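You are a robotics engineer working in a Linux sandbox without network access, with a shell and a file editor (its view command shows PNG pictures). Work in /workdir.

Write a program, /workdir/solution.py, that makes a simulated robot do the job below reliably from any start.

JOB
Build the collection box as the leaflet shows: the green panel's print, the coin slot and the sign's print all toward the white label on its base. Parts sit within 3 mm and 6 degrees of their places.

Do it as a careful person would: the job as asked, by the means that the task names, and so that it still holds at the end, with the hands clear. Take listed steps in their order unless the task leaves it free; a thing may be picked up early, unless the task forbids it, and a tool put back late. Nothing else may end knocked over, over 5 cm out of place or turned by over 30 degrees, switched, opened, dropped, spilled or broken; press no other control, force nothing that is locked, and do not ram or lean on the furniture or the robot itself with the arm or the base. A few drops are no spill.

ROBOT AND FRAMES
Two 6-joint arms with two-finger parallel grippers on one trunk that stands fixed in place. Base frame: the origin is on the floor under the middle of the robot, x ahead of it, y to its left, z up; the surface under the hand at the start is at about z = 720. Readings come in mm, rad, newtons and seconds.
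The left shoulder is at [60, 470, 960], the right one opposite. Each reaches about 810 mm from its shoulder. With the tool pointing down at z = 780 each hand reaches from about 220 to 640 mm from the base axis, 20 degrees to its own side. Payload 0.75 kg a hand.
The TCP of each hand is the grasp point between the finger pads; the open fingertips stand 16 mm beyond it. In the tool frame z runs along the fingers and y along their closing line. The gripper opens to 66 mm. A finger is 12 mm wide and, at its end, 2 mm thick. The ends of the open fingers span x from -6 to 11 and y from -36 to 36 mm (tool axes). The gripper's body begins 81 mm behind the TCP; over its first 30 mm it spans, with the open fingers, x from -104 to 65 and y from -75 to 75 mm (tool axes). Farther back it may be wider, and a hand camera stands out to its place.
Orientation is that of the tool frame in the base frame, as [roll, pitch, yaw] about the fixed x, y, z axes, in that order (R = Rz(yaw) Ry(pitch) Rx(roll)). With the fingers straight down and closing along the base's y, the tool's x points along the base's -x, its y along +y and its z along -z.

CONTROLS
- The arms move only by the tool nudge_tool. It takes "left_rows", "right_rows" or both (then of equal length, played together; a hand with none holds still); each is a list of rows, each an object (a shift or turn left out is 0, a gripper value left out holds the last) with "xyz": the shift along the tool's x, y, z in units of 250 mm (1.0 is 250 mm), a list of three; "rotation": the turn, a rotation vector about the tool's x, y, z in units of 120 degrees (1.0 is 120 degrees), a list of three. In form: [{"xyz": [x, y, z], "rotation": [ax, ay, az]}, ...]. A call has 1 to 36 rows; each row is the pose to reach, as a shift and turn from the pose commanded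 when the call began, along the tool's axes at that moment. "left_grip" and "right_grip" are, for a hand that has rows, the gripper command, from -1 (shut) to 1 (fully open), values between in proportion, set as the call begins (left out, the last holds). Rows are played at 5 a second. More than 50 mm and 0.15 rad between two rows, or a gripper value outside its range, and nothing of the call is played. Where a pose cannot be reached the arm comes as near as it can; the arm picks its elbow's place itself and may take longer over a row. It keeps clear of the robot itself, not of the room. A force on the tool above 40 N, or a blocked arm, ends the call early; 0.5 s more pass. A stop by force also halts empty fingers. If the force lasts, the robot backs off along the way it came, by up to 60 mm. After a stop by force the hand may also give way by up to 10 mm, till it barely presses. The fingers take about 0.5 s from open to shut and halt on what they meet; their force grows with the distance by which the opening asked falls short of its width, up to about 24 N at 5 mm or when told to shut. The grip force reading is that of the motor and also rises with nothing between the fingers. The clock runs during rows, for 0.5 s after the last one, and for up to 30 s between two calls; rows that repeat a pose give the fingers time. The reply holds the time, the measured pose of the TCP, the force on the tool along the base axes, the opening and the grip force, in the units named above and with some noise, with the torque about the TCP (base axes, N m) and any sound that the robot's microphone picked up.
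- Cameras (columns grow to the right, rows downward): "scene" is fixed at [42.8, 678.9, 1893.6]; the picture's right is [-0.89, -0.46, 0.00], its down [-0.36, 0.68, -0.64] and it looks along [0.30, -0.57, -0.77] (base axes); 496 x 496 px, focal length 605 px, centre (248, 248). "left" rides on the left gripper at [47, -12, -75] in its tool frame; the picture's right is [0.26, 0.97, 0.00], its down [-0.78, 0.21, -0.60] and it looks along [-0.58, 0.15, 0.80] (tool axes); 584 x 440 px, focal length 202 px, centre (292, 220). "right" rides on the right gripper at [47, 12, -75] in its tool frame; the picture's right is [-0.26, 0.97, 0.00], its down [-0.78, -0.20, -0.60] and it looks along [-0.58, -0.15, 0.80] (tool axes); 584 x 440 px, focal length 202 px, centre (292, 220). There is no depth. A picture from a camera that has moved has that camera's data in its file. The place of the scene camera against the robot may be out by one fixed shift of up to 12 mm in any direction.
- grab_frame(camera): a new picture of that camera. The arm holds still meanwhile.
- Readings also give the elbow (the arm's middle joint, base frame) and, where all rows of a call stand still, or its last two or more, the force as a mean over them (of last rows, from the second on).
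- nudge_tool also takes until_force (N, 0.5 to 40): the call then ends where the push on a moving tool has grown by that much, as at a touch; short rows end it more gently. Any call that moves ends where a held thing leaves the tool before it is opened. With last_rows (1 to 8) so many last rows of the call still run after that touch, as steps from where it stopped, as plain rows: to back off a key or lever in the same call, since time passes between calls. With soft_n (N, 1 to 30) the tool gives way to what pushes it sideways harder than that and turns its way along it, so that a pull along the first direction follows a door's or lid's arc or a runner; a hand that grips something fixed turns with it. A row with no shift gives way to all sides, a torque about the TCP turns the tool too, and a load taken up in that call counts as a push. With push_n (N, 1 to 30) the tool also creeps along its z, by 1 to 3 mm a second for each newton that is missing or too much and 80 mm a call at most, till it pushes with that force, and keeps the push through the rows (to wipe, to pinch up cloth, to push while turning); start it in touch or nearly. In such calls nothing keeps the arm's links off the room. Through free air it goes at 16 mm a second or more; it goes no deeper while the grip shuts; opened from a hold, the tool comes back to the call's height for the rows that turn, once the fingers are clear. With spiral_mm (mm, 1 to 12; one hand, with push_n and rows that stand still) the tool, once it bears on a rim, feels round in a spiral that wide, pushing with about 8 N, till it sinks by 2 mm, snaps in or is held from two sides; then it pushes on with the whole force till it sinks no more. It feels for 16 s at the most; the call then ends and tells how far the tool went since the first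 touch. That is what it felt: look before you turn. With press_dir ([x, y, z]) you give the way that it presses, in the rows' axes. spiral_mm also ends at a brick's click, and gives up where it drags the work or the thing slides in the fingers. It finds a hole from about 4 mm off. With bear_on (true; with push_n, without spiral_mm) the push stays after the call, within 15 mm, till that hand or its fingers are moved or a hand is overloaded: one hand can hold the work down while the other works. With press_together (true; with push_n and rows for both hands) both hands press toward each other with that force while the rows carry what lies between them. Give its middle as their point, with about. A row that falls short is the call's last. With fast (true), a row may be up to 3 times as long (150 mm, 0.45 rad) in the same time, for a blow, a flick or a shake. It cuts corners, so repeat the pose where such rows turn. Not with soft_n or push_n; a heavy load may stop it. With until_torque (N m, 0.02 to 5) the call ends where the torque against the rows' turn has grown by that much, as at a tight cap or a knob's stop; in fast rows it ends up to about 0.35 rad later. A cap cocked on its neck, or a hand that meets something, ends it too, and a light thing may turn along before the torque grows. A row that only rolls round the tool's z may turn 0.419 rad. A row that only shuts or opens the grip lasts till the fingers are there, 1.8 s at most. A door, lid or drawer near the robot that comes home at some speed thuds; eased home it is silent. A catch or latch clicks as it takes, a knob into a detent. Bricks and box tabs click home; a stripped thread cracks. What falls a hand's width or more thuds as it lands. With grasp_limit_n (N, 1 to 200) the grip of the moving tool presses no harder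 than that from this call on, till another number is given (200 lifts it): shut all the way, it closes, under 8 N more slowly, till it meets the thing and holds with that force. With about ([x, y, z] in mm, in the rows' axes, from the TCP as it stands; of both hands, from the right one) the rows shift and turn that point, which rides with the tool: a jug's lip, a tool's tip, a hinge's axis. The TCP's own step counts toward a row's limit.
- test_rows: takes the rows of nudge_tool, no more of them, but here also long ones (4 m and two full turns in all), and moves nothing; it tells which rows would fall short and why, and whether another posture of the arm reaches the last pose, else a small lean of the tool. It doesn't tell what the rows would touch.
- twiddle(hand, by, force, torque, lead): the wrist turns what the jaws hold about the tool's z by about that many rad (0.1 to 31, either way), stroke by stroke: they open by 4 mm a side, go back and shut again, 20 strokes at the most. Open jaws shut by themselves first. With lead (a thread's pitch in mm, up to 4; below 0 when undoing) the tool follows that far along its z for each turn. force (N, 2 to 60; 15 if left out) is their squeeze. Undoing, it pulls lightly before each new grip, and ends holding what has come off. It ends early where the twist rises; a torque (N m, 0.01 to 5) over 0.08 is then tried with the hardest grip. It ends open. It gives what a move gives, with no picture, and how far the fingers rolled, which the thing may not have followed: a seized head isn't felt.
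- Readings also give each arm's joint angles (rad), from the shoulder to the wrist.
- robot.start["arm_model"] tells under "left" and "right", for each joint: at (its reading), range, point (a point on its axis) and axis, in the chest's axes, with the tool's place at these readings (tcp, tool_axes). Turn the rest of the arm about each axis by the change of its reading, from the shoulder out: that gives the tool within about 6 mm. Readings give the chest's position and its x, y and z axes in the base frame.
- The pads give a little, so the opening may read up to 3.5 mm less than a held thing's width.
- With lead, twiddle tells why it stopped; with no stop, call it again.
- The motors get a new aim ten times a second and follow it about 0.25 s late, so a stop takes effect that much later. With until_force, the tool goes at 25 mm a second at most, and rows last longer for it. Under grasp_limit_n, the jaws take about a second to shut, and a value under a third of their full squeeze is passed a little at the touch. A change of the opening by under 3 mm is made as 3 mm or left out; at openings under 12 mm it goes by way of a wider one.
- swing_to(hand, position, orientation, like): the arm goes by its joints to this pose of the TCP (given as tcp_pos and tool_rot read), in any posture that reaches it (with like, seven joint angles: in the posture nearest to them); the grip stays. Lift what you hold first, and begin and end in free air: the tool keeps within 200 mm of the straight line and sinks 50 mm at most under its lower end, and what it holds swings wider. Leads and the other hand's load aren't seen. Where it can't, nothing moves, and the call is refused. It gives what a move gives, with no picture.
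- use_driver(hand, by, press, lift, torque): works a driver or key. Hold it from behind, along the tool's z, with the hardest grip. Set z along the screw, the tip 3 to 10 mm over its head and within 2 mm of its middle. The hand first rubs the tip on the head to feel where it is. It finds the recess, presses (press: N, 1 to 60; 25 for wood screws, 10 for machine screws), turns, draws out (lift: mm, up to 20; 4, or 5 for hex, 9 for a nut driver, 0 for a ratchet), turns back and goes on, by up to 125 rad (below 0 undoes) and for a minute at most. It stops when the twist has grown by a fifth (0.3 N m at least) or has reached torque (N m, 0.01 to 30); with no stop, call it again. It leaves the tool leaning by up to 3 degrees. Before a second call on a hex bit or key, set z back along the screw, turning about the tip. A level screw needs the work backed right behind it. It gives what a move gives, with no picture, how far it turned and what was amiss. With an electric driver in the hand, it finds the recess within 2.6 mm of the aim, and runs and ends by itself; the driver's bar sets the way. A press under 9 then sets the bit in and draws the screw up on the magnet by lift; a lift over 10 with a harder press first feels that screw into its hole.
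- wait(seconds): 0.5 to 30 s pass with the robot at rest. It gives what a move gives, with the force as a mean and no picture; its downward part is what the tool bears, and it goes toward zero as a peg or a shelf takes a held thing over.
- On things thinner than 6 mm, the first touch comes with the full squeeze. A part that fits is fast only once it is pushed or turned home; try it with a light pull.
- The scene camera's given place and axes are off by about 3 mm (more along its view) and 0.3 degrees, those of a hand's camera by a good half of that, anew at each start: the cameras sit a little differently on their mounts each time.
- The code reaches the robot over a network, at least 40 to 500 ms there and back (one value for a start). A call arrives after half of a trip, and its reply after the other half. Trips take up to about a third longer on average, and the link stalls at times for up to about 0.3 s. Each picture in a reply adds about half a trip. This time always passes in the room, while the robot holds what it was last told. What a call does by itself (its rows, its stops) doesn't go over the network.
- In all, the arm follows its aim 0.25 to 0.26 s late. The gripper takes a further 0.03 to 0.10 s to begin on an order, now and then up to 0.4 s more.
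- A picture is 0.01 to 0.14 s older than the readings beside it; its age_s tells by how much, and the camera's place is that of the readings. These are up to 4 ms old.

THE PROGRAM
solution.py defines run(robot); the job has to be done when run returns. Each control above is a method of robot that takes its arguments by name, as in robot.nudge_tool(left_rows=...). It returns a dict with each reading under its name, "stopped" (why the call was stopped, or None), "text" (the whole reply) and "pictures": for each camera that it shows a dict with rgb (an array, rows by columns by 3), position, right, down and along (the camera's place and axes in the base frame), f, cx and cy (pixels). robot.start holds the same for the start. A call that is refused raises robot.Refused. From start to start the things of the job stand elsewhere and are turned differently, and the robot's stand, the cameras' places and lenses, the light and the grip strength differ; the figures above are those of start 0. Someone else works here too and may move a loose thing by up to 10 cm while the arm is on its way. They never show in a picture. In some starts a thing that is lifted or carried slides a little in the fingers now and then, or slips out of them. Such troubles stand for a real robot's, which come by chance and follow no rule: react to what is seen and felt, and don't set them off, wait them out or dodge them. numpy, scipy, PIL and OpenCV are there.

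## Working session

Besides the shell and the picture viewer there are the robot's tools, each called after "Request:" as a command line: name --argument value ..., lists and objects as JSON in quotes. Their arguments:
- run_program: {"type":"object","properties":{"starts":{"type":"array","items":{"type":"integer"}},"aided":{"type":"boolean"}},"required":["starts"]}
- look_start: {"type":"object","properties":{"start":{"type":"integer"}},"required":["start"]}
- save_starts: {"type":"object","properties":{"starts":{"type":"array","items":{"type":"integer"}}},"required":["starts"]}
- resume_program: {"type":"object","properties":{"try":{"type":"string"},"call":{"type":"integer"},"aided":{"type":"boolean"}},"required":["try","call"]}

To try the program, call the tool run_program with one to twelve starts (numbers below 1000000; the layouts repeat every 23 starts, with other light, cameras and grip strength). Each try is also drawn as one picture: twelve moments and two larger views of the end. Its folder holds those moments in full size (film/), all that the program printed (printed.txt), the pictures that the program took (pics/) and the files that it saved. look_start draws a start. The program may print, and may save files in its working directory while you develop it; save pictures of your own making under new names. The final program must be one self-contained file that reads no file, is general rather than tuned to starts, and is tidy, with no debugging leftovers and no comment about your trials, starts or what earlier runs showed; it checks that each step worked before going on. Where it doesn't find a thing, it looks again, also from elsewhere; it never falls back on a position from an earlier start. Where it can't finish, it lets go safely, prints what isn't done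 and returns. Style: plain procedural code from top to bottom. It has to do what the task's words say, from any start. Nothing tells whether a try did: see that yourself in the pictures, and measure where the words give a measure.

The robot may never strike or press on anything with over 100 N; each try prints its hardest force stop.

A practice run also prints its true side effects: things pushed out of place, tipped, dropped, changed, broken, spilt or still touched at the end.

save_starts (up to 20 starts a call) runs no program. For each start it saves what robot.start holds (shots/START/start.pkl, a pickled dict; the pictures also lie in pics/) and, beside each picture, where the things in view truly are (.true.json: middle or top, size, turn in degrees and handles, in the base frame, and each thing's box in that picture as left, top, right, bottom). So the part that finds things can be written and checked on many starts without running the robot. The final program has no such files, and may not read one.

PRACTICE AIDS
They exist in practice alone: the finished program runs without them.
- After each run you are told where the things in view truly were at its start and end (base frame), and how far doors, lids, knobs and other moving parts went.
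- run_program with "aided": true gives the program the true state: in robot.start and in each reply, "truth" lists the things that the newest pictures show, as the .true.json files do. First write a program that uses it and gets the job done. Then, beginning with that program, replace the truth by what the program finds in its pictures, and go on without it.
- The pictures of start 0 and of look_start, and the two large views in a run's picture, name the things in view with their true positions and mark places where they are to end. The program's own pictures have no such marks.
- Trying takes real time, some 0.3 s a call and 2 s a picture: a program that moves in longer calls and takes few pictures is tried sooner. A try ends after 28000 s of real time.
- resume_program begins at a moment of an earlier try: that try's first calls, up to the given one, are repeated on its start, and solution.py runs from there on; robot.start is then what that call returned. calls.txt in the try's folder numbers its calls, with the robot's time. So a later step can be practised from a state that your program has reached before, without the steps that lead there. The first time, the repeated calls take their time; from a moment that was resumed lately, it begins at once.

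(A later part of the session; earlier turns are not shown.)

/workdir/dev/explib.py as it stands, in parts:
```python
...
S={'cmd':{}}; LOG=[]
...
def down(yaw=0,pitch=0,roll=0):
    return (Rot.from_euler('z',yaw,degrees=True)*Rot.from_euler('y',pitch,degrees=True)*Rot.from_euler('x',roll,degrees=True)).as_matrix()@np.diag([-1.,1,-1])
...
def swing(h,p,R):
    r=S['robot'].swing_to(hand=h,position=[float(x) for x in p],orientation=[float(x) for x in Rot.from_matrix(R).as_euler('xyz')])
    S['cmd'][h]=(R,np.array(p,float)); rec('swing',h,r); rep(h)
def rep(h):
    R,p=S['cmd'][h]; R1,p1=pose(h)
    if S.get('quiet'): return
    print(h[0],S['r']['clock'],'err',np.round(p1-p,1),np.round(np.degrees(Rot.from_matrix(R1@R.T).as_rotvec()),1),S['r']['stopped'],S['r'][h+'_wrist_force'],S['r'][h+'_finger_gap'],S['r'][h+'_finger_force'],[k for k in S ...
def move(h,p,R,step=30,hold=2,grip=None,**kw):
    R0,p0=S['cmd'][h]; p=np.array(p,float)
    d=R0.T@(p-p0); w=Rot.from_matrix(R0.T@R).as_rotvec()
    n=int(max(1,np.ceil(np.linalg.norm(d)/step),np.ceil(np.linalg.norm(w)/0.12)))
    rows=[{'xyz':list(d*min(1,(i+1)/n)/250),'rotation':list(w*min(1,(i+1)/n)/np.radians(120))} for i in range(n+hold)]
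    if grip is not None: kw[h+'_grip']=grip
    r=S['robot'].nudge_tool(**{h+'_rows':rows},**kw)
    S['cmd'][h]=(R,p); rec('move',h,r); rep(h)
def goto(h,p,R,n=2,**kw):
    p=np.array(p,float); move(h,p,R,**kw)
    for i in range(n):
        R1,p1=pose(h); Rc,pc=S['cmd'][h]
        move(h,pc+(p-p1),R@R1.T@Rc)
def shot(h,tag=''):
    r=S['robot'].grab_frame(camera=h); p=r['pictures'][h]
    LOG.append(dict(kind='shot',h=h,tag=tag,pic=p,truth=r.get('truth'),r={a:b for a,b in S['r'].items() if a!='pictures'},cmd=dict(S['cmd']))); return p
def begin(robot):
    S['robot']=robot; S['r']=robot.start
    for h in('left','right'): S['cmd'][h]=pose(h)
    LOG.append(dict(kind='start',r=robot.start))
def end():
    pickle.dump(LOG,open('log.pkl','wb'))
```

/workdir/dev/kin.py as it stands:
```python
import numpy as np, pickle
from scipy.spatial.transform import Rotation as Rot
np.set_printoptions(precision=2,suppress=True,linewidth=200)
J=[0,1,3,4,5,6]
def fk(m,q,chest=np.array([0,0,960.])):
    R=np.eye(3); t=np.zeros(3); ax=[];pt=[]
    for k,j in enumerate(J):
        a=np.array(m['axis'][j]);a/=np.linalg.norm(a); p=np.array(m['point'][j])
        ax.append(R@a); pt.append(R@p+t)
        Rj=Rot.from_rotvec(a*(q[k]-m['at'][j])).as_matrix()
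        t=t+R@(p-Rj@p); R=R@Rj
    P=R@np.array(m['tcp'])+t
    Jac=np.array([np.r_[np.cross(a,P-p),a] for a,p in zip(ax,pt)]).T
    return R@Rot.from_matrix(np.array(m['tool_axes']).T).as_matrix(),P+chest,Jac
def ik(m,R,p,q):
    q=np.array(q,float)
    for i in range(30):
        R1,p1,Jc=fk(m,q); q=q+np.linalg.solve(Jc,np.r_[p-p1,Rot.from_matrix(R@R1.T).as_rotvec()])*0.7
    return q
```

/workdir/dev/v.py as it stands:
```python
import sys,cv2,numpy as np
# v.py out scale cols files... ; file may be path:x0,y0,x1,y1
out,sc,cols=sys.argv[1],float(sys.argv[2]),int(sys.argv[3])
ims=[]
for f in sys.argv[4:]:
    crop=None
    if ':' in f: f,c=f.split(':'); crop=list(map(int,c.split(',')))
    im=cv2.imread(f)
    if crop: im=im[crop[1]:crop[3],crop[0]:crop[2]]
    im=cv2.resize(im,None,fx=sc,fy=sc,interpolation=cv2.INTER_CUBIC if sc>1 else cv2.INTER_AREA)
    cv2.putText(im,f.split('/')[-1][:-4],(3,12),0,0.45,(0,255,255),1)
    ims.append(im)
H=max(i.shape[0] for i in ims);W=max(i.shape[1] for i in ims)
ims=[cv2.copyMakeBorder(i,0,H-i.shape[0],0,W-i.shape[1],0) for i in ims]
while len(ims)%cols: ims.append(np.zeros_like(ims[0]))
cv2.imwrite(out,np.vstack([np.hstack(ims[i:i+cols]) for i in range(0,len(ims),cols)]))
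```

View /workdir/dev/m.png

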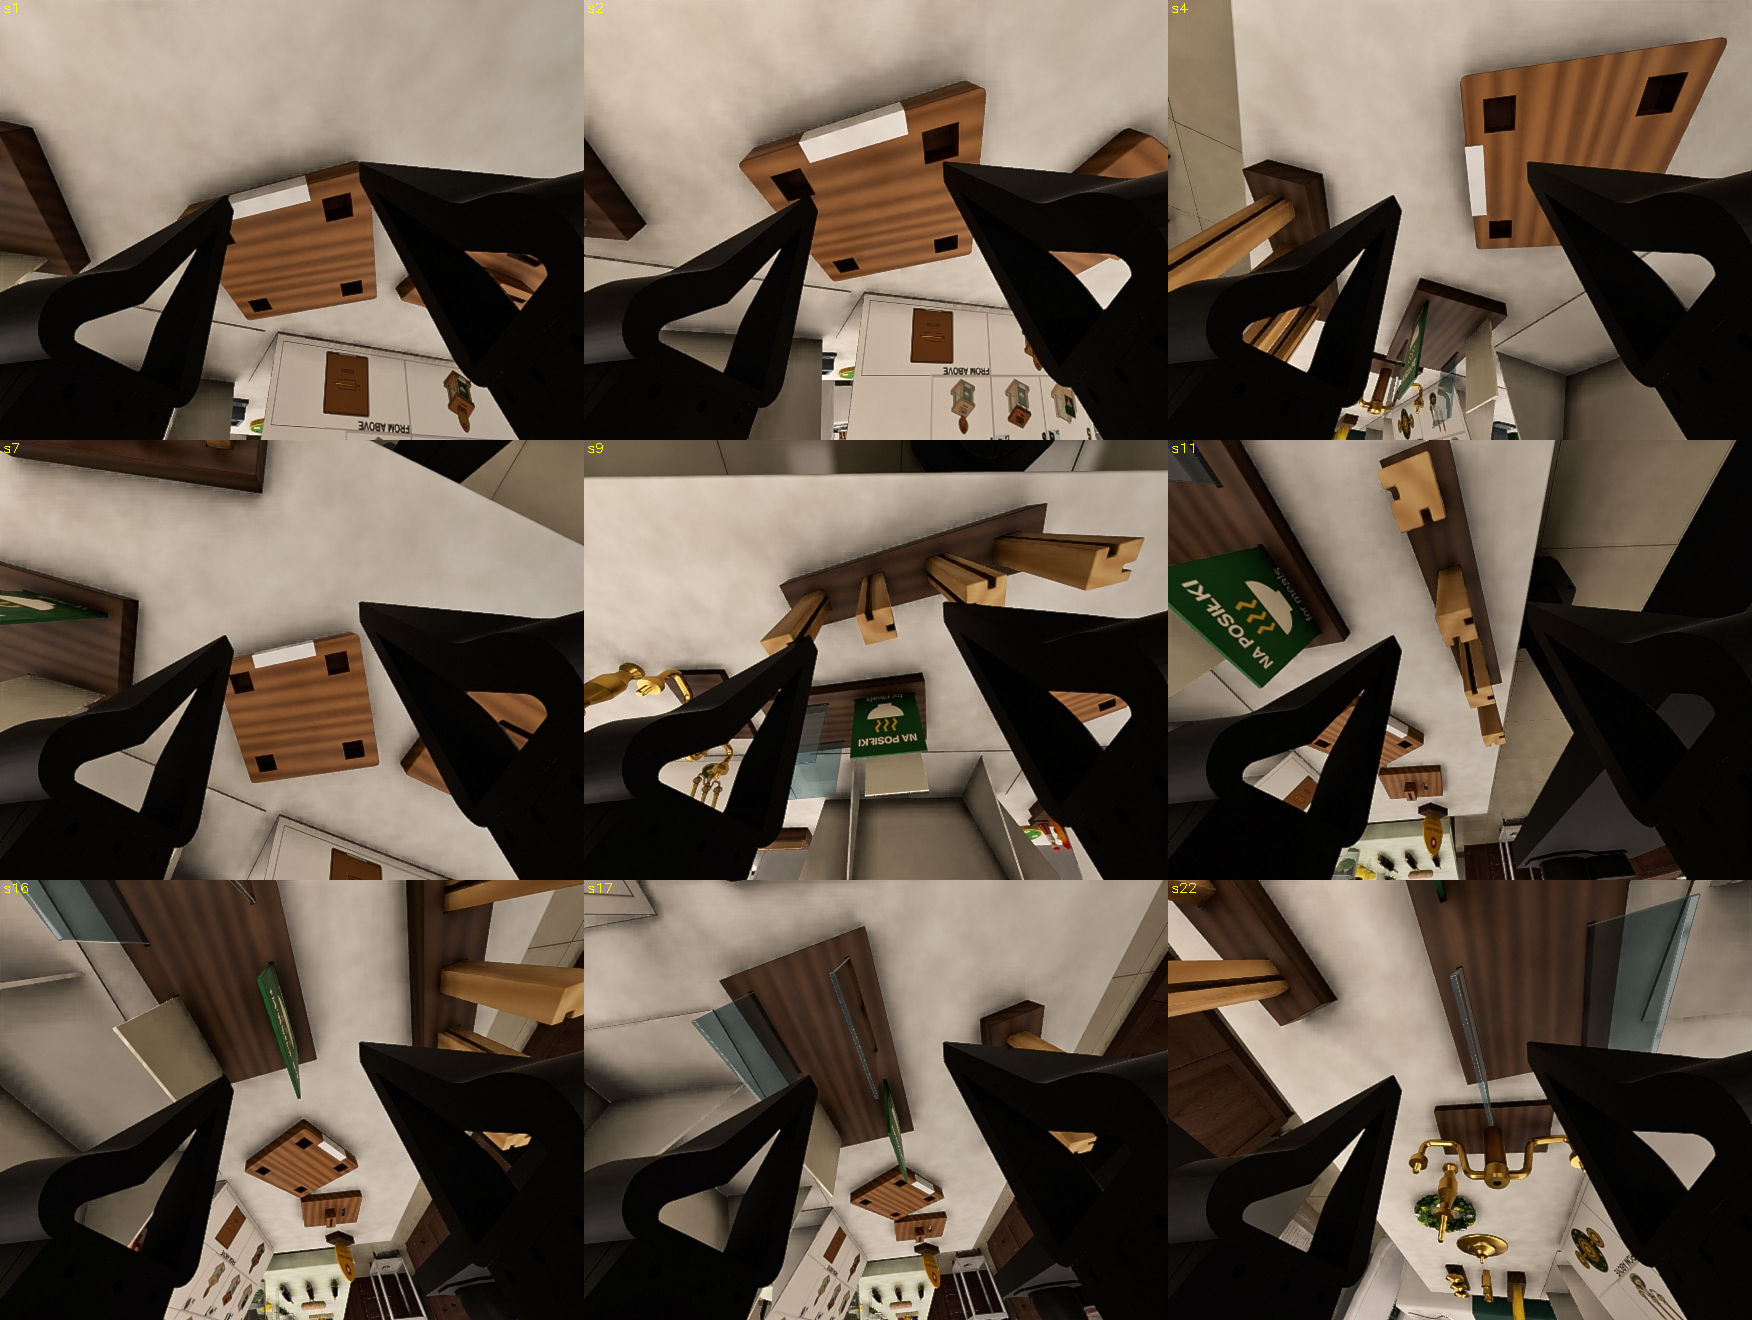

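```bash
cd /workdir/dev; python3 v.py m.png 4 2 s2.png:190,70,410,190 s4.png:280,30,500,150 s11.png:170,0,390,120 s9.png:340,60,560,180 s9.png:170,110,390,230 s22.png:0,50,220,170
```

```text
(no output)
```

View /workdir/dev/m.png

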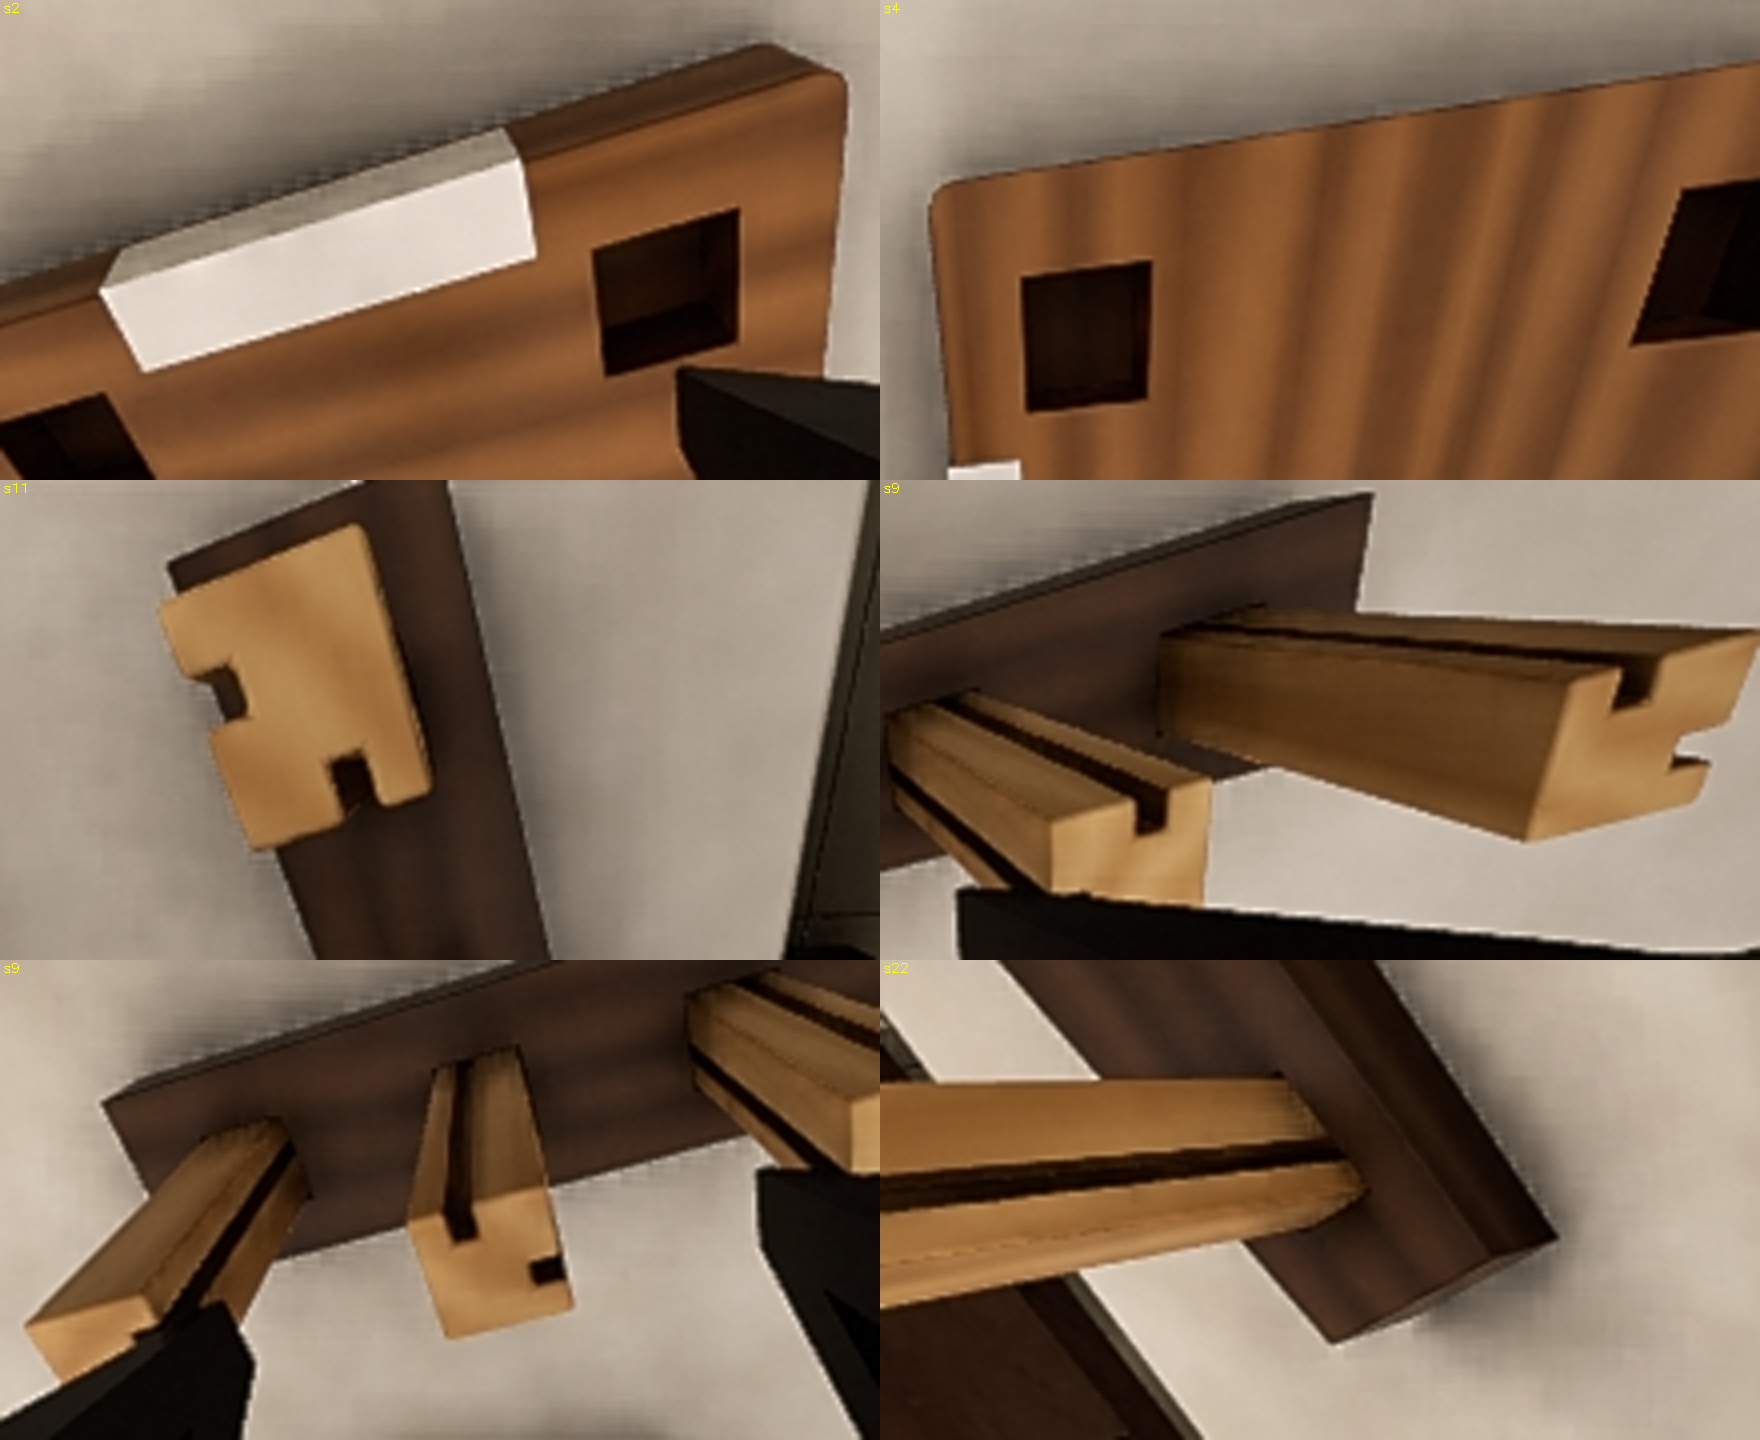

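```bash
cd /workdir/dev; cat > cal.py <<'E'
# generic parametric bundle fit, for measuring parts
import numpy as np, cv2, pickle
from scipy.spatial.transform import Rotation as Rot
from scipy.optimize import least_squares
np.set_printoptions(precision=2,suppress=True,linewidth=200)
def T(R=np.eye(3),p=(0,0,0)):
    M=np.eye(4);M[:3,:3]=R;M[:3,3]=p;return M
def flat(x,y,z,yaw): return T(Rot.from_euler('z',yaw,degrees=True).as_matrix(),(x,y,z))
def camT(p): return T(Rot.from_matrix(np.array([p['right'],p['down'],p['along']]).T).as_matrix(),p['position'])
def ex(v): return T(Rot.from_rotvec(np.radians(v[3:])).as_matrix(),v[:3])
def app(M,P): return P@M[:3,:3].T+M[:3,3]
def proj(P,f=201.5): return P[...,:2]/np.maximum(P[...,2:],1e-3)*f+[291.5,219.5]
def loop(pts,z,cut=0.):
    E=[]
    for i in range(len(pts)):
        a=np.r_[pts[i],z];b=np.r_[pts[(i+1)%len(pts)],z];d=(b-a)/np.linalg.norm(b-a); E.append([a+d*cut,b-d*cut])
    return E
def rect(x0,x1,y0,y1): return [(x0,y0),(x1,y0),(x1,y1),(x0,y1)]
def hidden(o,P,lo,hi):
    d=P-o; d=np.where(abs(d)<1e-9,1e-9,d); a=(lo-o)/d;b=(hi-o)/d
    t0=np.minimum(a,b).max(1);t1=np.maximum(a,b).min(1); return (t0<t1)&(t0<1)&(t1>0)
def fmask(rgb):
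    g=cv2.GaussianBlur(rgb,(0,0),1).astype(int); m=((g.max(2)<48)&(g[...,0]-g[...,2]<9)).astype(np.uint8)
    m=cv2.morphologyEx(m,cv2.MORPH_OPEN,np.ones((3,3)))
    n,l=cv2.connectedComponents(m); keep=np.unique(l[-3:]); keep=keep[keep>0]
    return cv2.dilate(np.isin(l,keep).astype(np.uint8),np.ones((9,9)))>0
def measure(img,uv,n,R):
    s=np.arange(-R-1,R+1.01,.25); t=np.c_[-n[:,1],n[:,0]]; pr=0
    for k in(-1.5,-.5,.5,1.5):
        G=(uv[:,None]+s[None,:,None]*n[:,None]+k*t[:,None]).astype(np.float32)
        pr=pr+cv2.remap(img,G[...,0],G[...,1],cv2.INTER_CUBIC,borderMode=cv2.BORDER_REPLICATE)/4
    g=np.linalg.norm(pr[:,6:]-pr[:,:-6],axis=2); s=s[3:-3]
    pk=(g[:,1:-1]>=g[:,:-2])&(g[:,1:-1]>g[:,2:]); sc=np.where(pk,np.minimum(g[:,1:-1],60)*np.exp(-.5*(s[1:-1]/(R*.7))**2),0)
    i=sc.argmax(1)+1; k=np.arange(len(i)); a,b,c=g[k,i-1],g[k,i],g[k,i+1]
    return s[i]+.25*.5*(a-c)/np.minimum(a-2*b+c,-1e-6),np.where(sc.max(1)>0,b,0)
def samples(E,boxes,C,mask):
    E=np.array(E); Ci=np.linalg.inv(C); Ec=app(Ci,E); uv=proj(Ec); idx=[];tt=[]
    for i in range(len(E)):
        if Ec[i,:,2].min()<15: continue
        n=int(min(60,np.linalg.norm(uv[i,1]-uv[i,0])/3))
        if n<1: continue
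        idx+=[i]*n; tt+=list((np.arange(n)+.5)/n)
    idx=np.array(idx,int);tt=np.array(tt)[:,None]; P=E[idx,0]*(1-tt)+E[idx,1]*tt; u=proj(app(Ci,P))
    ok=(u[:,0]>4)&(u[:,0]<579)&(u[:,1]>4)&(u[:,1]<435)
    ui=np.clip(u.round().astype(int),0,[583,439]); ok&=~mask[ui[:,1],ui[:,0]]
    for M,lo,hi in boxes:
        Mi=np.linalg.inv(M); ok&=~hidden(app(Mi,C[:3,3]),app(Mi,P),np.array(lo)+.1,np.array(hi)-.1)
    d=uv[idx,1]-uv[idx,0]; d/=np.linalg.norm(d,axis=1)[:,None]; n=np.c_[-d[:,1],d[:,0]]
    idx,tt,u,n=idx[ok],tt[ok],u[ok],n[ok]
    D=u[:,None]-u[None]; near=(abs((D*n[:,None]).sum(2))<2.5)&(np.linalg.norm(D,axis=2)<3.5)&(abs(n@n.T)>.9)&(idx[:,None]!=idx[None])
    ok=~near.any(1)
    return idx[ok],tt[ok],u[ok],n[ok]
def bundle(pics,model,x0,sig,C0=None,radii=(10,7,5,3,2,1.5),cs=(10,4),verbose=True):
    names=list(x0); x=np.array([x0[k] for k in names],float); xs=np.array([sig[k] for k in names]); xi=x.copy()
    C0=C0 or [camT(p) for p in pics]; v=np.zeros((len(pics),6)); imgs=[cv2.GaussianBlur(p['rgb'].astype(np.float32),(0,0),.5) for p in pics]; ms=[fmask(p['rgb']) for p in pics]
    for R in radii:
        E,B=model(dict(zip(names,x))); obs=[]
        for k in range(len(pics)):
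            idx,tt,u,n=samples(E,B,C0[k]@ex(v[k]),ms[k]); 
            if len(idx)==0: obs.append((idx,tt,u,n)); continue
            d,g=measure(imgs[k],u,n,R); ok=g>12
            obs.append((idx[ok],tt[ok],(u+n*d[:,None])[ok],n[ok]))
        def res(z):
            xx=z[:len(x)];vv=z[len(x):].reshape(-1,6); E=np.array(model(dict(zip(names,xx)))[0]); out=[]
            for k,(idx,tt,u,n) in enumerate(obs):
                P=E[idx,0]*(1-tt)+E[idx,1]*tt; r=((proj(app(np.linalg.inv(C0[k]@ex(vv[k])),P))-u)*n).sum(1); out.append(r)
            return out,np.r_[(xx-xi)/xs,(vv/([cs[0]]*3+[cs[1]]*3)).ravel()]
        z=np.r_[x,v.ravel()]
        for it in range(4):
            o,p=res(z); r=np.concatenate(o); c=max(.25,R/5); w=1/(1+(r/c)**2)/max(.5,c)**2
            r0=np.r_[r,p]; W=np.r_[w,np.ones(len(p))]; Jc=np.zeros((len(r0),len(z)))
            for j in range(len(z)):
                dz=z.copy();dz[j]+=1e-3; o2,p2=res(dz); Jc[:,j]=(np.r_[np.concatenate(o2),p2]-r0)/1e-3
            H=Jc.T@(Jc*W[:,None]); z=z-np.linalg.solve(H,Jc.T@(W*r0))
        x=z[:len(x)];v=z[len(x):].reshape(-1,6)
    o,p=res(z); sd=np.sqrt(np.diag(np.linalg.inv(H)))
    if verbose:
        print(', '.join('%s %.2f(%.2f)'%(k,a,s) for k,a,s in zip(names,x,sd)))
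        print('n/mad',[(len(r),round(float(np.median(abs(r))),2)) for r in o if len(r)])
    return dict(zip(names,x)),[C0[k]@ex(v[k]) for k in range(len(pics))],obs,o
def draw(pic,ob,r,sc=2):
    im=cv2.resize(pic['rgb'][...,::-1],None,fx=sc,fy=sc,interpolation=cv2.INTER_CUBIC).copy()
    for u,n,e in zip(ob[2],ob[3],r):
        q=(u+n*e+.5)*sc-.5; cv2.circle(im,tuple(int(a*16) for a in q),12,(0,255,0) if abs(e)<.4 else (0,0,255),-1,cv2.LINE_AA,4)
    return im
E
cat > c_base.py <<'E'
from cal import *
import kin
L=pickle.load(open('../runs/005_start0/log.pkl','rb')); m=L[0]['r']['arm_model']['right']
sh=[e for e in L if e['kind']=='shot' and e['tag']=='base']
def model(x):
    M=flat(518-.4,-82+.3,720,-53); M=flat(518+.4,-82+.3,720,-53); h=x['h']; E=loop(rect(-72,72,-72,72),h,7)[1:]
    E+=[[(-65,-72,h),(-32,-72,h)],[(32,-72,h),(65,-72,h)]]
    for a in(-1,1):
        for b in(-1,1):
            cx,cy,s=a*x['cx'],b*x['cy'],x['s']/2; E+=loop(rect(cx-s,cx+s,cy-s,cy+s),h,1.5)
    E+=loop(rect(-x['lw'],x['lw'],x['l0'],x['l1']),h+.5,2)
    E+=loop(rect(-72,72,-72,72),x['z0'],7)[1:]+[[(-65,-72,x['z0']),(-32,-72,x['z0'])],[(32,-72,x['z0']),(65,-72,x['z0'])]]
    return app(M,np.array(E,float)),[(M,(-72,-72,x['z0']),(72,72,h))]
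pics=[e['pic'] for e in sh]
x0=dict(h=24,cx=50,cy=50,s=21,lw=28,l0=-72.5,l1=-56,z0=0); sig=dict(h=.001,cx=3,cy=3,s=2,lw=4,l0=1,l1=3,z0=2)
x,C,obs,o=bundle(pics,model,x0,sig,radii=(20,15,10,7,5,3,2,1.5))
for e,c in zip(sh,C):
    c0=camT(e['pic']); print(c[:3,3]-c0[:3,3],np.degrees(Rot.from_matrix(c[:3,:3]@c0[:3,:3].T).as_rotvec()))
cv2.imwrite('m.png',np.vstack([np.hstack([draw(pics[k],obs[k],o[k],1.5)[:500] for k in ks]) for ks in[(1,2),(4,6)]]))
E
time python3 c_base.py
```

```text
h 24.00(0.00), cx 48.05(0.03), cy 48.21(0.03), s 20.66(0.03), lw 30.17(0.04), l0 -77.17(0.05), l1 -60.02(0.03), z0 2.61(0.17)
n/mad [(220, 0.08), (234, 0.08), (339, 0.09), (273, 0.09), (292, 0.16), (354, 0.09), (335, 0.08), (254, 0.08)]
[ 0.74 -5.05  1.04] [ 0.26  2.44 -0.39]
[ 1.24 -5.75  0.85] [ 0.27  2.42 -0.49]
[ 1.86 -5.66 -0.25] [ 0.15  2.29 -0.58]
[ 2.08 -6.71 -0.8 ] [ 0.57  2.26 -0.25]
[ 0.66 -3.84 -0.08] [ 0.41  2.3  -0.29]
[ 3.47 -6.91 -2.24] [ 0.67  2.27 -0.24]
[ 2.4  -5.68 -0.81] [ 0.03  2.18 -0.56]
[ 0.99 -8.17  2.97] [0.7  2.53 0.33]
real	0m3.141s
user	0m5.043s
sys	0m0.161s
```

View /workdir/dev/m.png

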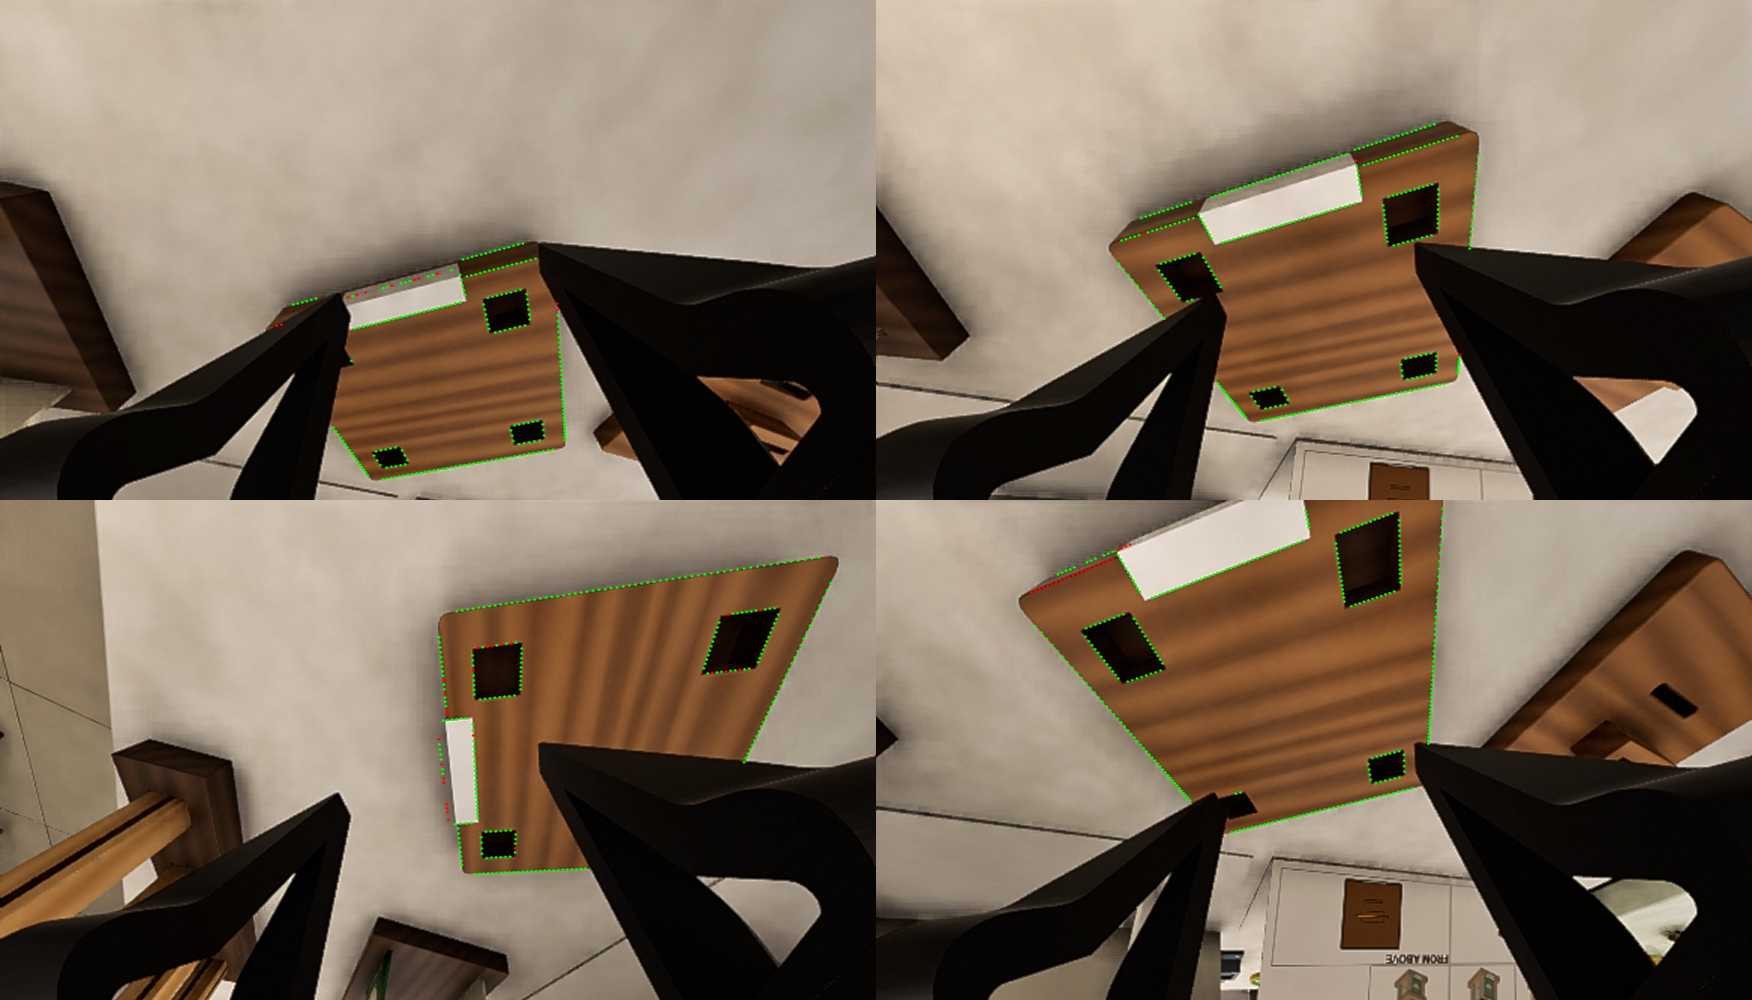

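```bash
cd /workdir/dev; cat > c_post.py <<'E'
from cal import *
import kin
L=pickle.load(open('../runs/005_start0/log.pkl','rb')); m=L[0]['r']['arm_model']['right']
sh=[e for e in L if e['kind']=='shot' and e['tag']=='post']
def boxE(lo,hi,cut=1):
    r=rect(lo[0],hi[0],lo[1],hi[1]); return loop(r,lo[2],cut)+loop(r,hi[2],cut)+[[(a,b,lo[2]+cut),(a,b,hi[2]-cut)] for a,b in r]
def postE(x):
    w,g,o,d=x['w']/2,x['g']/2,x['o'],x['d']
    # grooves in faces +x and +y, shifted outward by o
    pts=[(-w,-w),(w,-w),(w,-o-g),(w-d,-o-g),(w-d,-o+g),(w,-o+g),(w,w),(-o+g,w),(-o+g,w-d),(-o-g,w-d),(-o-g,w),(-w,w)]
    E=loop(pts,116,.9)
    for i,(a,b) in enumerate(pts):
        if i in(3,4,8,9): continue
        if i in(0,1,6,11): a-=np.sign(a)*x['c'];b-=np.sign(b)*x['c']
        E.append([(a,b,24),(a,b,114)])
    return np.array(E,float)
def model(x):
    M=flat(348,-321,720,-75); E=list(app(M,np.array(boxE((-120,-25,0),(120,25,26)),float))); B=[(M,(-120,-25,0),(120,25,26))]
    for i,y in enumerate([180,270,180,90]):
        P=M@flat(-90+60*i+x['x%d'%i],x['y%d'%i],x['z'],y+x['a%d'%i]+OFF); E+=list(app(P,postE(x))); B.append((P,(-9.7,-9.7,0),(9.7,9.7,116)))
    return np.array(E),B
pics=[e['pic'] for e in sh]
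C0=[]
for p in pics:
    c=camT(p); c[:3,:3]=Rot.from_rotvec(np.radians([0,2.3,-.4])).as_matrix()@c[:3,:3]; c[:3,3]+=[0,-4,0]; C0.append(c)
import sys
OFF=int(sys.argv[1])
x0=dict(w=20,g=4,o=3,d=4,c=.2,z=6); sig=dict(w=.5,g=1,o=1,d=1,c=.3,z=1)
for i in range(4):
    for k in 'xya': x0[k+str(i)]=0; sig[k+str(i)]=.3
x,C,obs,o=bundle(pics,model,x0,sig,C0,radii=(20,15,10,7,5,3,2,1.5))
for e,c in zip(sh,C):
    c0=camT(e['pic']); print(c[:3,3]-c0[:3,3],np.degrees(Rot.from_matrix(c[:3,:3]@c0[:3,:3].T).as_rotvec()))
cv2.imwrite('m.png',np.vstack([np.hstack([draw(pics[k],obs[k],o[k],1.5)[:450] for k in ks]) for ks in[(1,2),(3,6)]]))
E
for o in 0 90 180 270; do python3 c_post.py $o | head -2; done
```

```text
w 19.73(0.03), g 4.10(0.03), o 2.50(0.02), d 4.99(0.05), c 0.06(0.02), z 6.24(0.12), x0 -0.18(0.11), y0 -0.01(0.06), a0 0.01(0.12), x1 -0.05(0.09), y1 0.07(0.05), a1 0.07(0.13), x2 0.20(0.09), y2 0.05(0.05), a2 -0.01(0.17), x3 0.34(0.10), y3 0.01(0.06), a3 -0.13(0.13)
n/mad [(598, 0.11), (621, 0.16), (459, 0.11), (292, 0.09), (293, 0.17), (380, 0.13), (559, 0.16)]
w 19.66(0.03), g 10.00(0.08), o 4.62(0.04), d -0.03(0.03), c 0.02(0.02), z 6.40(0.14), x0 -0.03(0.12), y0 0.02(0.07), a0 0.15(0.15), x1 -0.03(0.10), y1 0.05(0.06), a1 0.24(0.15), x2 0.18(0.10), y2 0.05(0.07), a2 0.08(0.18), x3 0.24(0.11), y3 -0.03(0.08), a3 0.04(0.17)
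n/mad [(405, 0.12), (435, 0.14), (347, 0.1), (243, 0.09), (199, 0.15), (321, 0.13), (347, 0.18)]
w 19.70(0.03), g 6.37(0.17), o -6.19(0.09), d 0.02(0.04), c 0.01(0.02), z 6.29(0.14), x0 -0.13(0.12), y0 -0.03(0.07), a0 0.29(0.12), x1 -0.12(0.10), y1 -0.00(0.06), a1 0.14(0.14), x2 0.12(0.10), y2 -0.03(0.07), a2 0.04(0.17), x3 0.29(0.11), y3 -0.17(0.08), a3 -0.01(0.18)
n/mad [(400, 0.14), (425, 0.18), (426, 0.14), (229, 0.08), (206, 0.14), (320, 0.14), (385, 0.17)]
w 19.72(0.03), g 4.82(0.10), o 1.97(0.05), d -0.01(0.04), c 0.06(0.02), z 6.28(0.13), x0 -0.15(0.12), y0 -0.08(0.06), a0 0.18(0.12), x1 -0.03(0.09), y1 -0.00(0.06), a1 0.04(0.14), x2 0.23(0.10), y2 -0.06(0.06), a2 -0.06(0.17), x3 0.32(0.11), y3 -0.14(0.07), a3 0.35(0.15)
n/mad [(449, 0.13), (479, 0.19), (413, 0.13), (243, 0.09), (217, 0.15), (300, 0.14), (479, 0.18)]
```

```bash
cd /workdir/dev; sed -i "s/imgs=\[cv2.GaussianBlur(p\['rgb'\].astype(np.float32),(0,0),.5) for p in pics\]/imgs=[cv2.GaussianBlur(255*(p['rgb'].astype(np.float32)\/255)**GAM,(0,0),.5) for p in pics]/; s/^def T(/import os\nGAM=float(os.environ.get('GAM',1))\ndef T(/; s/ok=g>12/ok=g>12\/GAM**2/" cal.py; sed -i 's/l0=1,/l0=.01,/' c_base.py; for g in 1 1.5 2.2; do GAM=$g python3 c_base.py | head -2; GAM=$g python3 c_post.py 0 | head -2 | cut -c1-110; done
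cat > c_pan.py <<'E'
from cal import *
L=pickle.load(open('../runs/005_start0/log.pkl','rb'))
sh=[e for e in L if e['kind']=='shot' and e['tag']=='panel']
def boxE(lo,hi,cut=1):
    r=rect(lo[0],hi[0],lo[1],hi[1]); return loop(r,lo[2],cut)+loop(r,hi[2],cut)+[[(a,b,lo[2]+cut),(a,b,hi[2]-cut)] for a,b in r]
def model(x):
    M=flat(562,-394,720,-82); E=list(app(M,np.array(boxE((-120,-65,0),(120,65,20)),float))); B=[(M,(-120,-65,0),(120,65,20))]
    for i in range(4):
        P=M@flat(x['x%d'%i],x['y%d'%i],x['z'],x['a%d'%i])@ex(np.array([0,0,0,x['t%d'%i],0,0])); w=x['w']/2;t=x['t']/2
        E+=list(app(P,np.array(boxE((-w,-t,0),(w,t,98)),float))); 
        if i in(0,2): B.append((P,(-w,-t,0),(w,t,98)))
    return np.array(E),B
pics=[e['pic'] for e in sh]
C0=[]
for p in pics:
    c=camT(p); c[:3,:3]=Rot.from_rotvec(np.radians([0,2.3,-.4])).as_matrix()@c[:3,:3]; c[:3,3]+=[0,-4,0]; C0.append(c)
x0=dict(w=85,t=3,z=6); sig=dict(w=.5,t=.3,z=1)
for i,(a,b) in enumerate([(-62,-45),(62,-43),(-62,45),(62,43)]):
    x0.update({f'x{i}':a,f'y{i}':b,f'a{i}':0,f't{i}':0}); sig.update({f'x{i}':1,f'y{i}':1,f'a{i}':.5,f't{i}':2})
x,C,obs,o=bundle(pics,model,x0,sig,C0,radii=(20,15,10,7,5,3,2,1.5))
for e,c in zip(sh,C):
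    c0=camT(e['pic']); print(c[:3,3]-c0[:3,3],np.degrees(Rot.from_matrix(c[:3,:3]@c0[:3,:3].T).as_rotvec()))
cv2.imwrite('m.png',np.vstack([np.hstack([draw(pics[k],obs[k],o[k],1.5)[:480] for k in ks]) for ks in[(2,3),(4,5)]]))
E
python3 c_pan.py
```

```text
h 24.00(0.00), cx 48.07(0.03), cy 47.93(0.03), s 20.63(0.03), lw 30.18(0.05), l0 -72.52(0.01), l1 -59.65(0.03), z0 3.85(0.17)
n/mad [(223, 0.1), (240, 0.1), (339, 0.11), (273, 0.08), (295, 0.16), (356, 0.1), (357, 0.11), (258, 0.09)]
w 19.73(0.03), g 4.10(0.03), o 2.50(0.02), d 4.99(0.05), c 0.06(0.02), z 6.24(0.12), x0 -0.18(0.11), y0 -0.01(
n/mad [(598, 0.11), (621, 0.16), (459, 0.11), (292, 0.09), (293, 0.17), (380, 0.13), (559, 0.16)]
h 24.00(0.00), cx 48.06(0.03), cy 47.93(0.03), s 20.76(0.03), lw 30.14(0.05), l0 -72.52(0.01), l1 -59.69(0.03), z0 3.73(0.17)
n/mad [(224, 0.1), (239, 0.11), (341, 0.11), (274, 0.08), (296, 0.16), (357, 0.09), (362, 0.11), (259, 0.09)]
w 19.68(0.03), g 4.25(0.03), o 2.51(0.02), d 5.04(0.04), c 0.05(0.02), z 6.16(0.12), x0 -0.22(0.11), y0 -0.02(
n/mad [(612, 0.1), (638, 0.15), (460, 0.12), (292, 0.08), (300, 0.15), (386, 0.16), (570, 0.16)]
h 24.00(0.00), cx 48.05(0.03), cy 47.92(0.03), s 20.90(0.03), lw 30.10(0.05), l0 -72.52(0.01), l1 -59.72(0.03), z0 3.66(0.18)
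n/mad [(224, 0.1), (239, 0.11), (343, 0.12), (275, 0.09), (298, 0.15), (357, 0.1), (365, 0.11), (260, 0.1)]
w 19.63(0.03), g 4.42(0.03), o 2.52(0.02), d 5.09(0.04), c 0.02(0.02), z 6.10(0.12), x0 -0.22(0.11), y0 -0.04(
n/mad [(614, 0.11), (642, 0.16), (460, 0.11), (294, 0.09), (300, 0.15), (380, 0.17), (574, 0.15)]
w 84.33(0.13), t 2.67(0.02), z 6.17(0.22), x0 -62.12(0.16), y0 -45.09(0.11), a0 0.11(0.05), t0 -2.44(0.11), x1 62.60(0.17), y1 -43.17(0.17), a1 -0.02(0.06), t1 0.23(0.13), x2 -62.04(0.15), y2 44.93(0.22), a2 0.12(0.09), t2 -2.57(0.18), x3 62.29(0.14), y3 44.49(0.16), a3 -0.04(0.07), t3 1.97(0.14)
n/mad [(242, 0.11), (268, 0.08), (331, 0.08), (153, 0.11), (379, 0.1), (373, 0.14), (307, 0.08), (245, 0.15)]
[ 0.33 -1.95  0.1 ] [ 1.13  2.12 -0.89]
[ 1.87 -3.83 -2.84] [ 1.24  1.93 -0.91]
[ 1.54 -3.6  -3.62] [ 1.74  1.69 -0.88]
[ 3.05 -5.29 -3.1 ] [ 1.42  2.23 -0.3 ]
[ 0.68 -4.43 -3.44] [ 1.71  1.62 -0.53]
[ 0.17 -3.34 -0.68] [ 1.49  1.94 -0.76]
[ 1.93 -0.69 -0.77] [ 1.63  2.3  -0.73]
[ 1.64 -0.58 -1.28] [ 1.76  2.01 -1.  ]
```

View /workdir/dev/m.png

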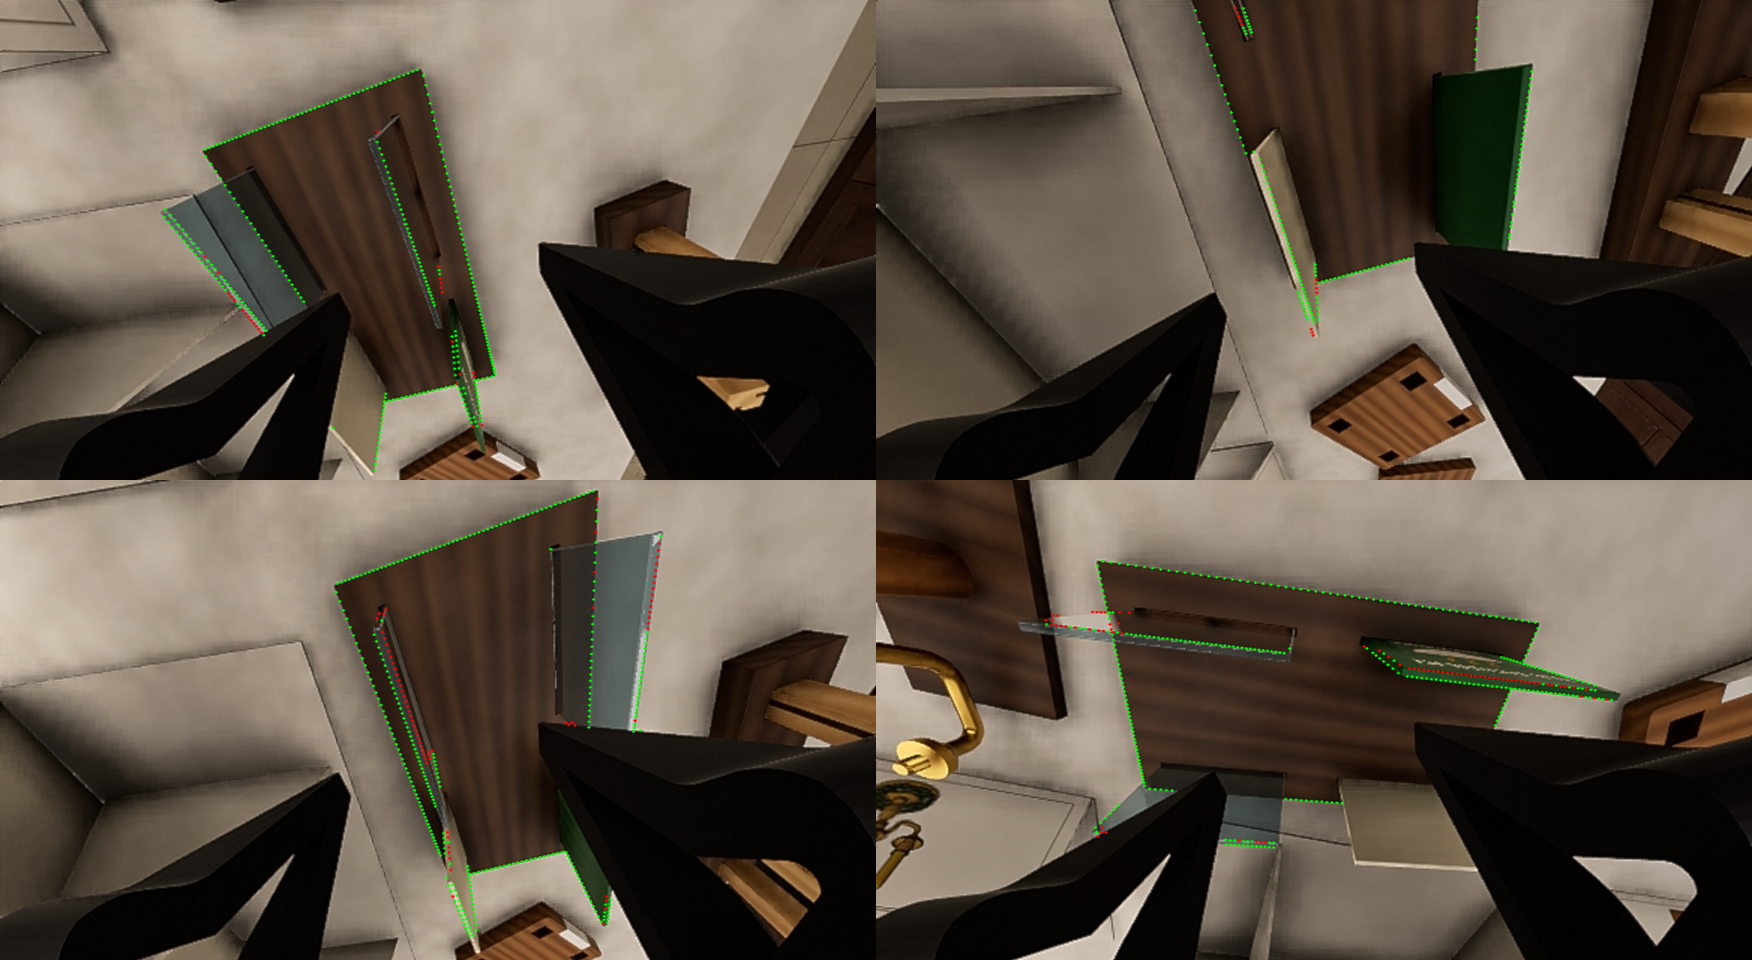

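```bash
cd /workdir; cat > dev/e3.py <<'E'
def run(robot):
    begin(robot)
    try:
        K=Rot.from_rotvec(np.radians([1,2.3,-.6])).as_matrix().T; o=np.array([3,1,1.])
        swing('left',[340,150,950],down(-60,-30))
        swing('right',[325,-234,900],down(15))
        goto('right',o+[325,-234,880],K@down(15),grip=.3)
        goto('right',o+[325,-234,832],K@down(15),step=10); shot('right','pre')
        R,p=S['cmd']['right']; move('right',p,R,grip=-1,hold=5); print(S['r']['text']); shot('right','grip')
        move('right',p+[0,0,60],R,step=10); shot('right','held')
        goto('right',[380,-60,950],down(45),n=1); shot('right','held')
        goto('left',[340,20,860],down(-70,-50),n=1); shot('left','post')
        goto('right',[380,-90,950],down(110,-40),n=1); shot('left','post');shot('right','held')
        goto('right',[380,-90,930],down(110,-70),n=1); shot('left','post')
        move('left',[340,150,950],down(-60,-30))
        move('right',[380,-130,950],down(15))
        goto('right',o+[325,-234,880],K@down(15))
        goto('right',o+[325,-234,856],K@down(15),step=10); shot('right','back')
        R,p=S['cmd']['right']; move('right',p+[0,0,-20],R,step=4); shot('right','back')
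        move('right',p+[0,0,-20],R,grip=.3); move('right',p+[0,0,60],R)
        # base: pinch the wall of the nearest socket
        a=np.radians(-53); ex,ey=np.array([np.cos(a),np.sin(a),0]),np.array([-np.sin(a),np.cos(a),0])
        w=np.array([518,-82,0])+ex*65.2-ey*48+[2,6,0]
        move('right',w+[0,0,900],K@down(37),grip=-.15); print(S['r']['right_finger_gap'])
        goto('right',w+[0,0,775],K@down(37)); shot('right','wall')
        goto('right',w+[0,0,748],K@down(37),step=5); shot('right','wall')
        R,p=S['cmd']['right']; move('right',p,R,grip=-1,hold=5); shot('right','wall')
        move('right',p+[-30,10,0],R,step=5); shot('right','wall')
        move('right',p+[-110,30,0],R,step=5); shot('right','wall')
        R,p=S['cmd']['right']; move('right',p,R,grip=-.15); move('right',p+[0,0,80],R); shot('right','wall')
        move('right',[330,-120,900],down(90,-45))
        # lid
        move('left',[469,123,900],down(0),grip=.6)
        goto('left',[469,123,800],down(-2)); shot('left','lid')
        goto('left',[469,123,800],down(-92)); shot('left','lid')
        goto('left',[474,123,756],down(-92),step=10); shot('left','lid')
        R,p=S['cmd']['left']; move('left',p,R,grip=-1,hold=5); shot('left','lid')
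        move('left',p+[0,0,150],R,step=15); shot('left','lidheld')
        goto('left',[400,70,930],down(-92,-30),n=1); 
        goto('right',[380,-100,830],down(80,-55),n=1); shot('right','under')
        goto('right',[380,-60,820],down(80,-70),n=1); shot('right','under')
        goto('left',[400,70,900],down(-92,-55),n=1); shot('right','under'); shot('left','lidheld')
        goto('right',[400,-60,850],down(80,-50),n=1); shot('right','under')
        move('right',[330,-120,900],down(90,-45))
        goto('left',[474,123,800],down(-92)); goto('left',[474,123,757],down(-92),step=10,n=1)
        R,p=S['cmd']['left']; move('left',p,R,grip=.6); move('left',[469,123,900],R)
        # sign
        goto('left',[441,325,870],down(-54)); shot('left','sign')
        goto('left',[441,325,815],down(-54),step=10); shot('left','sign')
        R,p=S['cmd']['left']; move('left',p,R,grip=-1,hold=5); shot('left','sign')
        move('left',p+[0,0,80],R,step=10); shot('left','signheld')
        goto('left',[380,40,930],down(0),n=1); shot('right','signside')
        goto('right',[380,-50,860],down(80,-55),n=1); shot('right','signside')
    finally: end()
E
cat dev/explib.py dev/e3.py | sed "s/^    if S.get('quiet'): return/    if not (S['r']['stopped'] or 'sound' in S['r']['text'] or np.linalg.norm(p1-p)>22 or S['r'][h+'_finger_force']>3 and S.get('ff',0)<3): S['ff']=S['r'][h+'_finger_force']; return\n    S['ff']=S['r'][h+'_finger_force']/" > solution.py
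```

```text
(no output)
```

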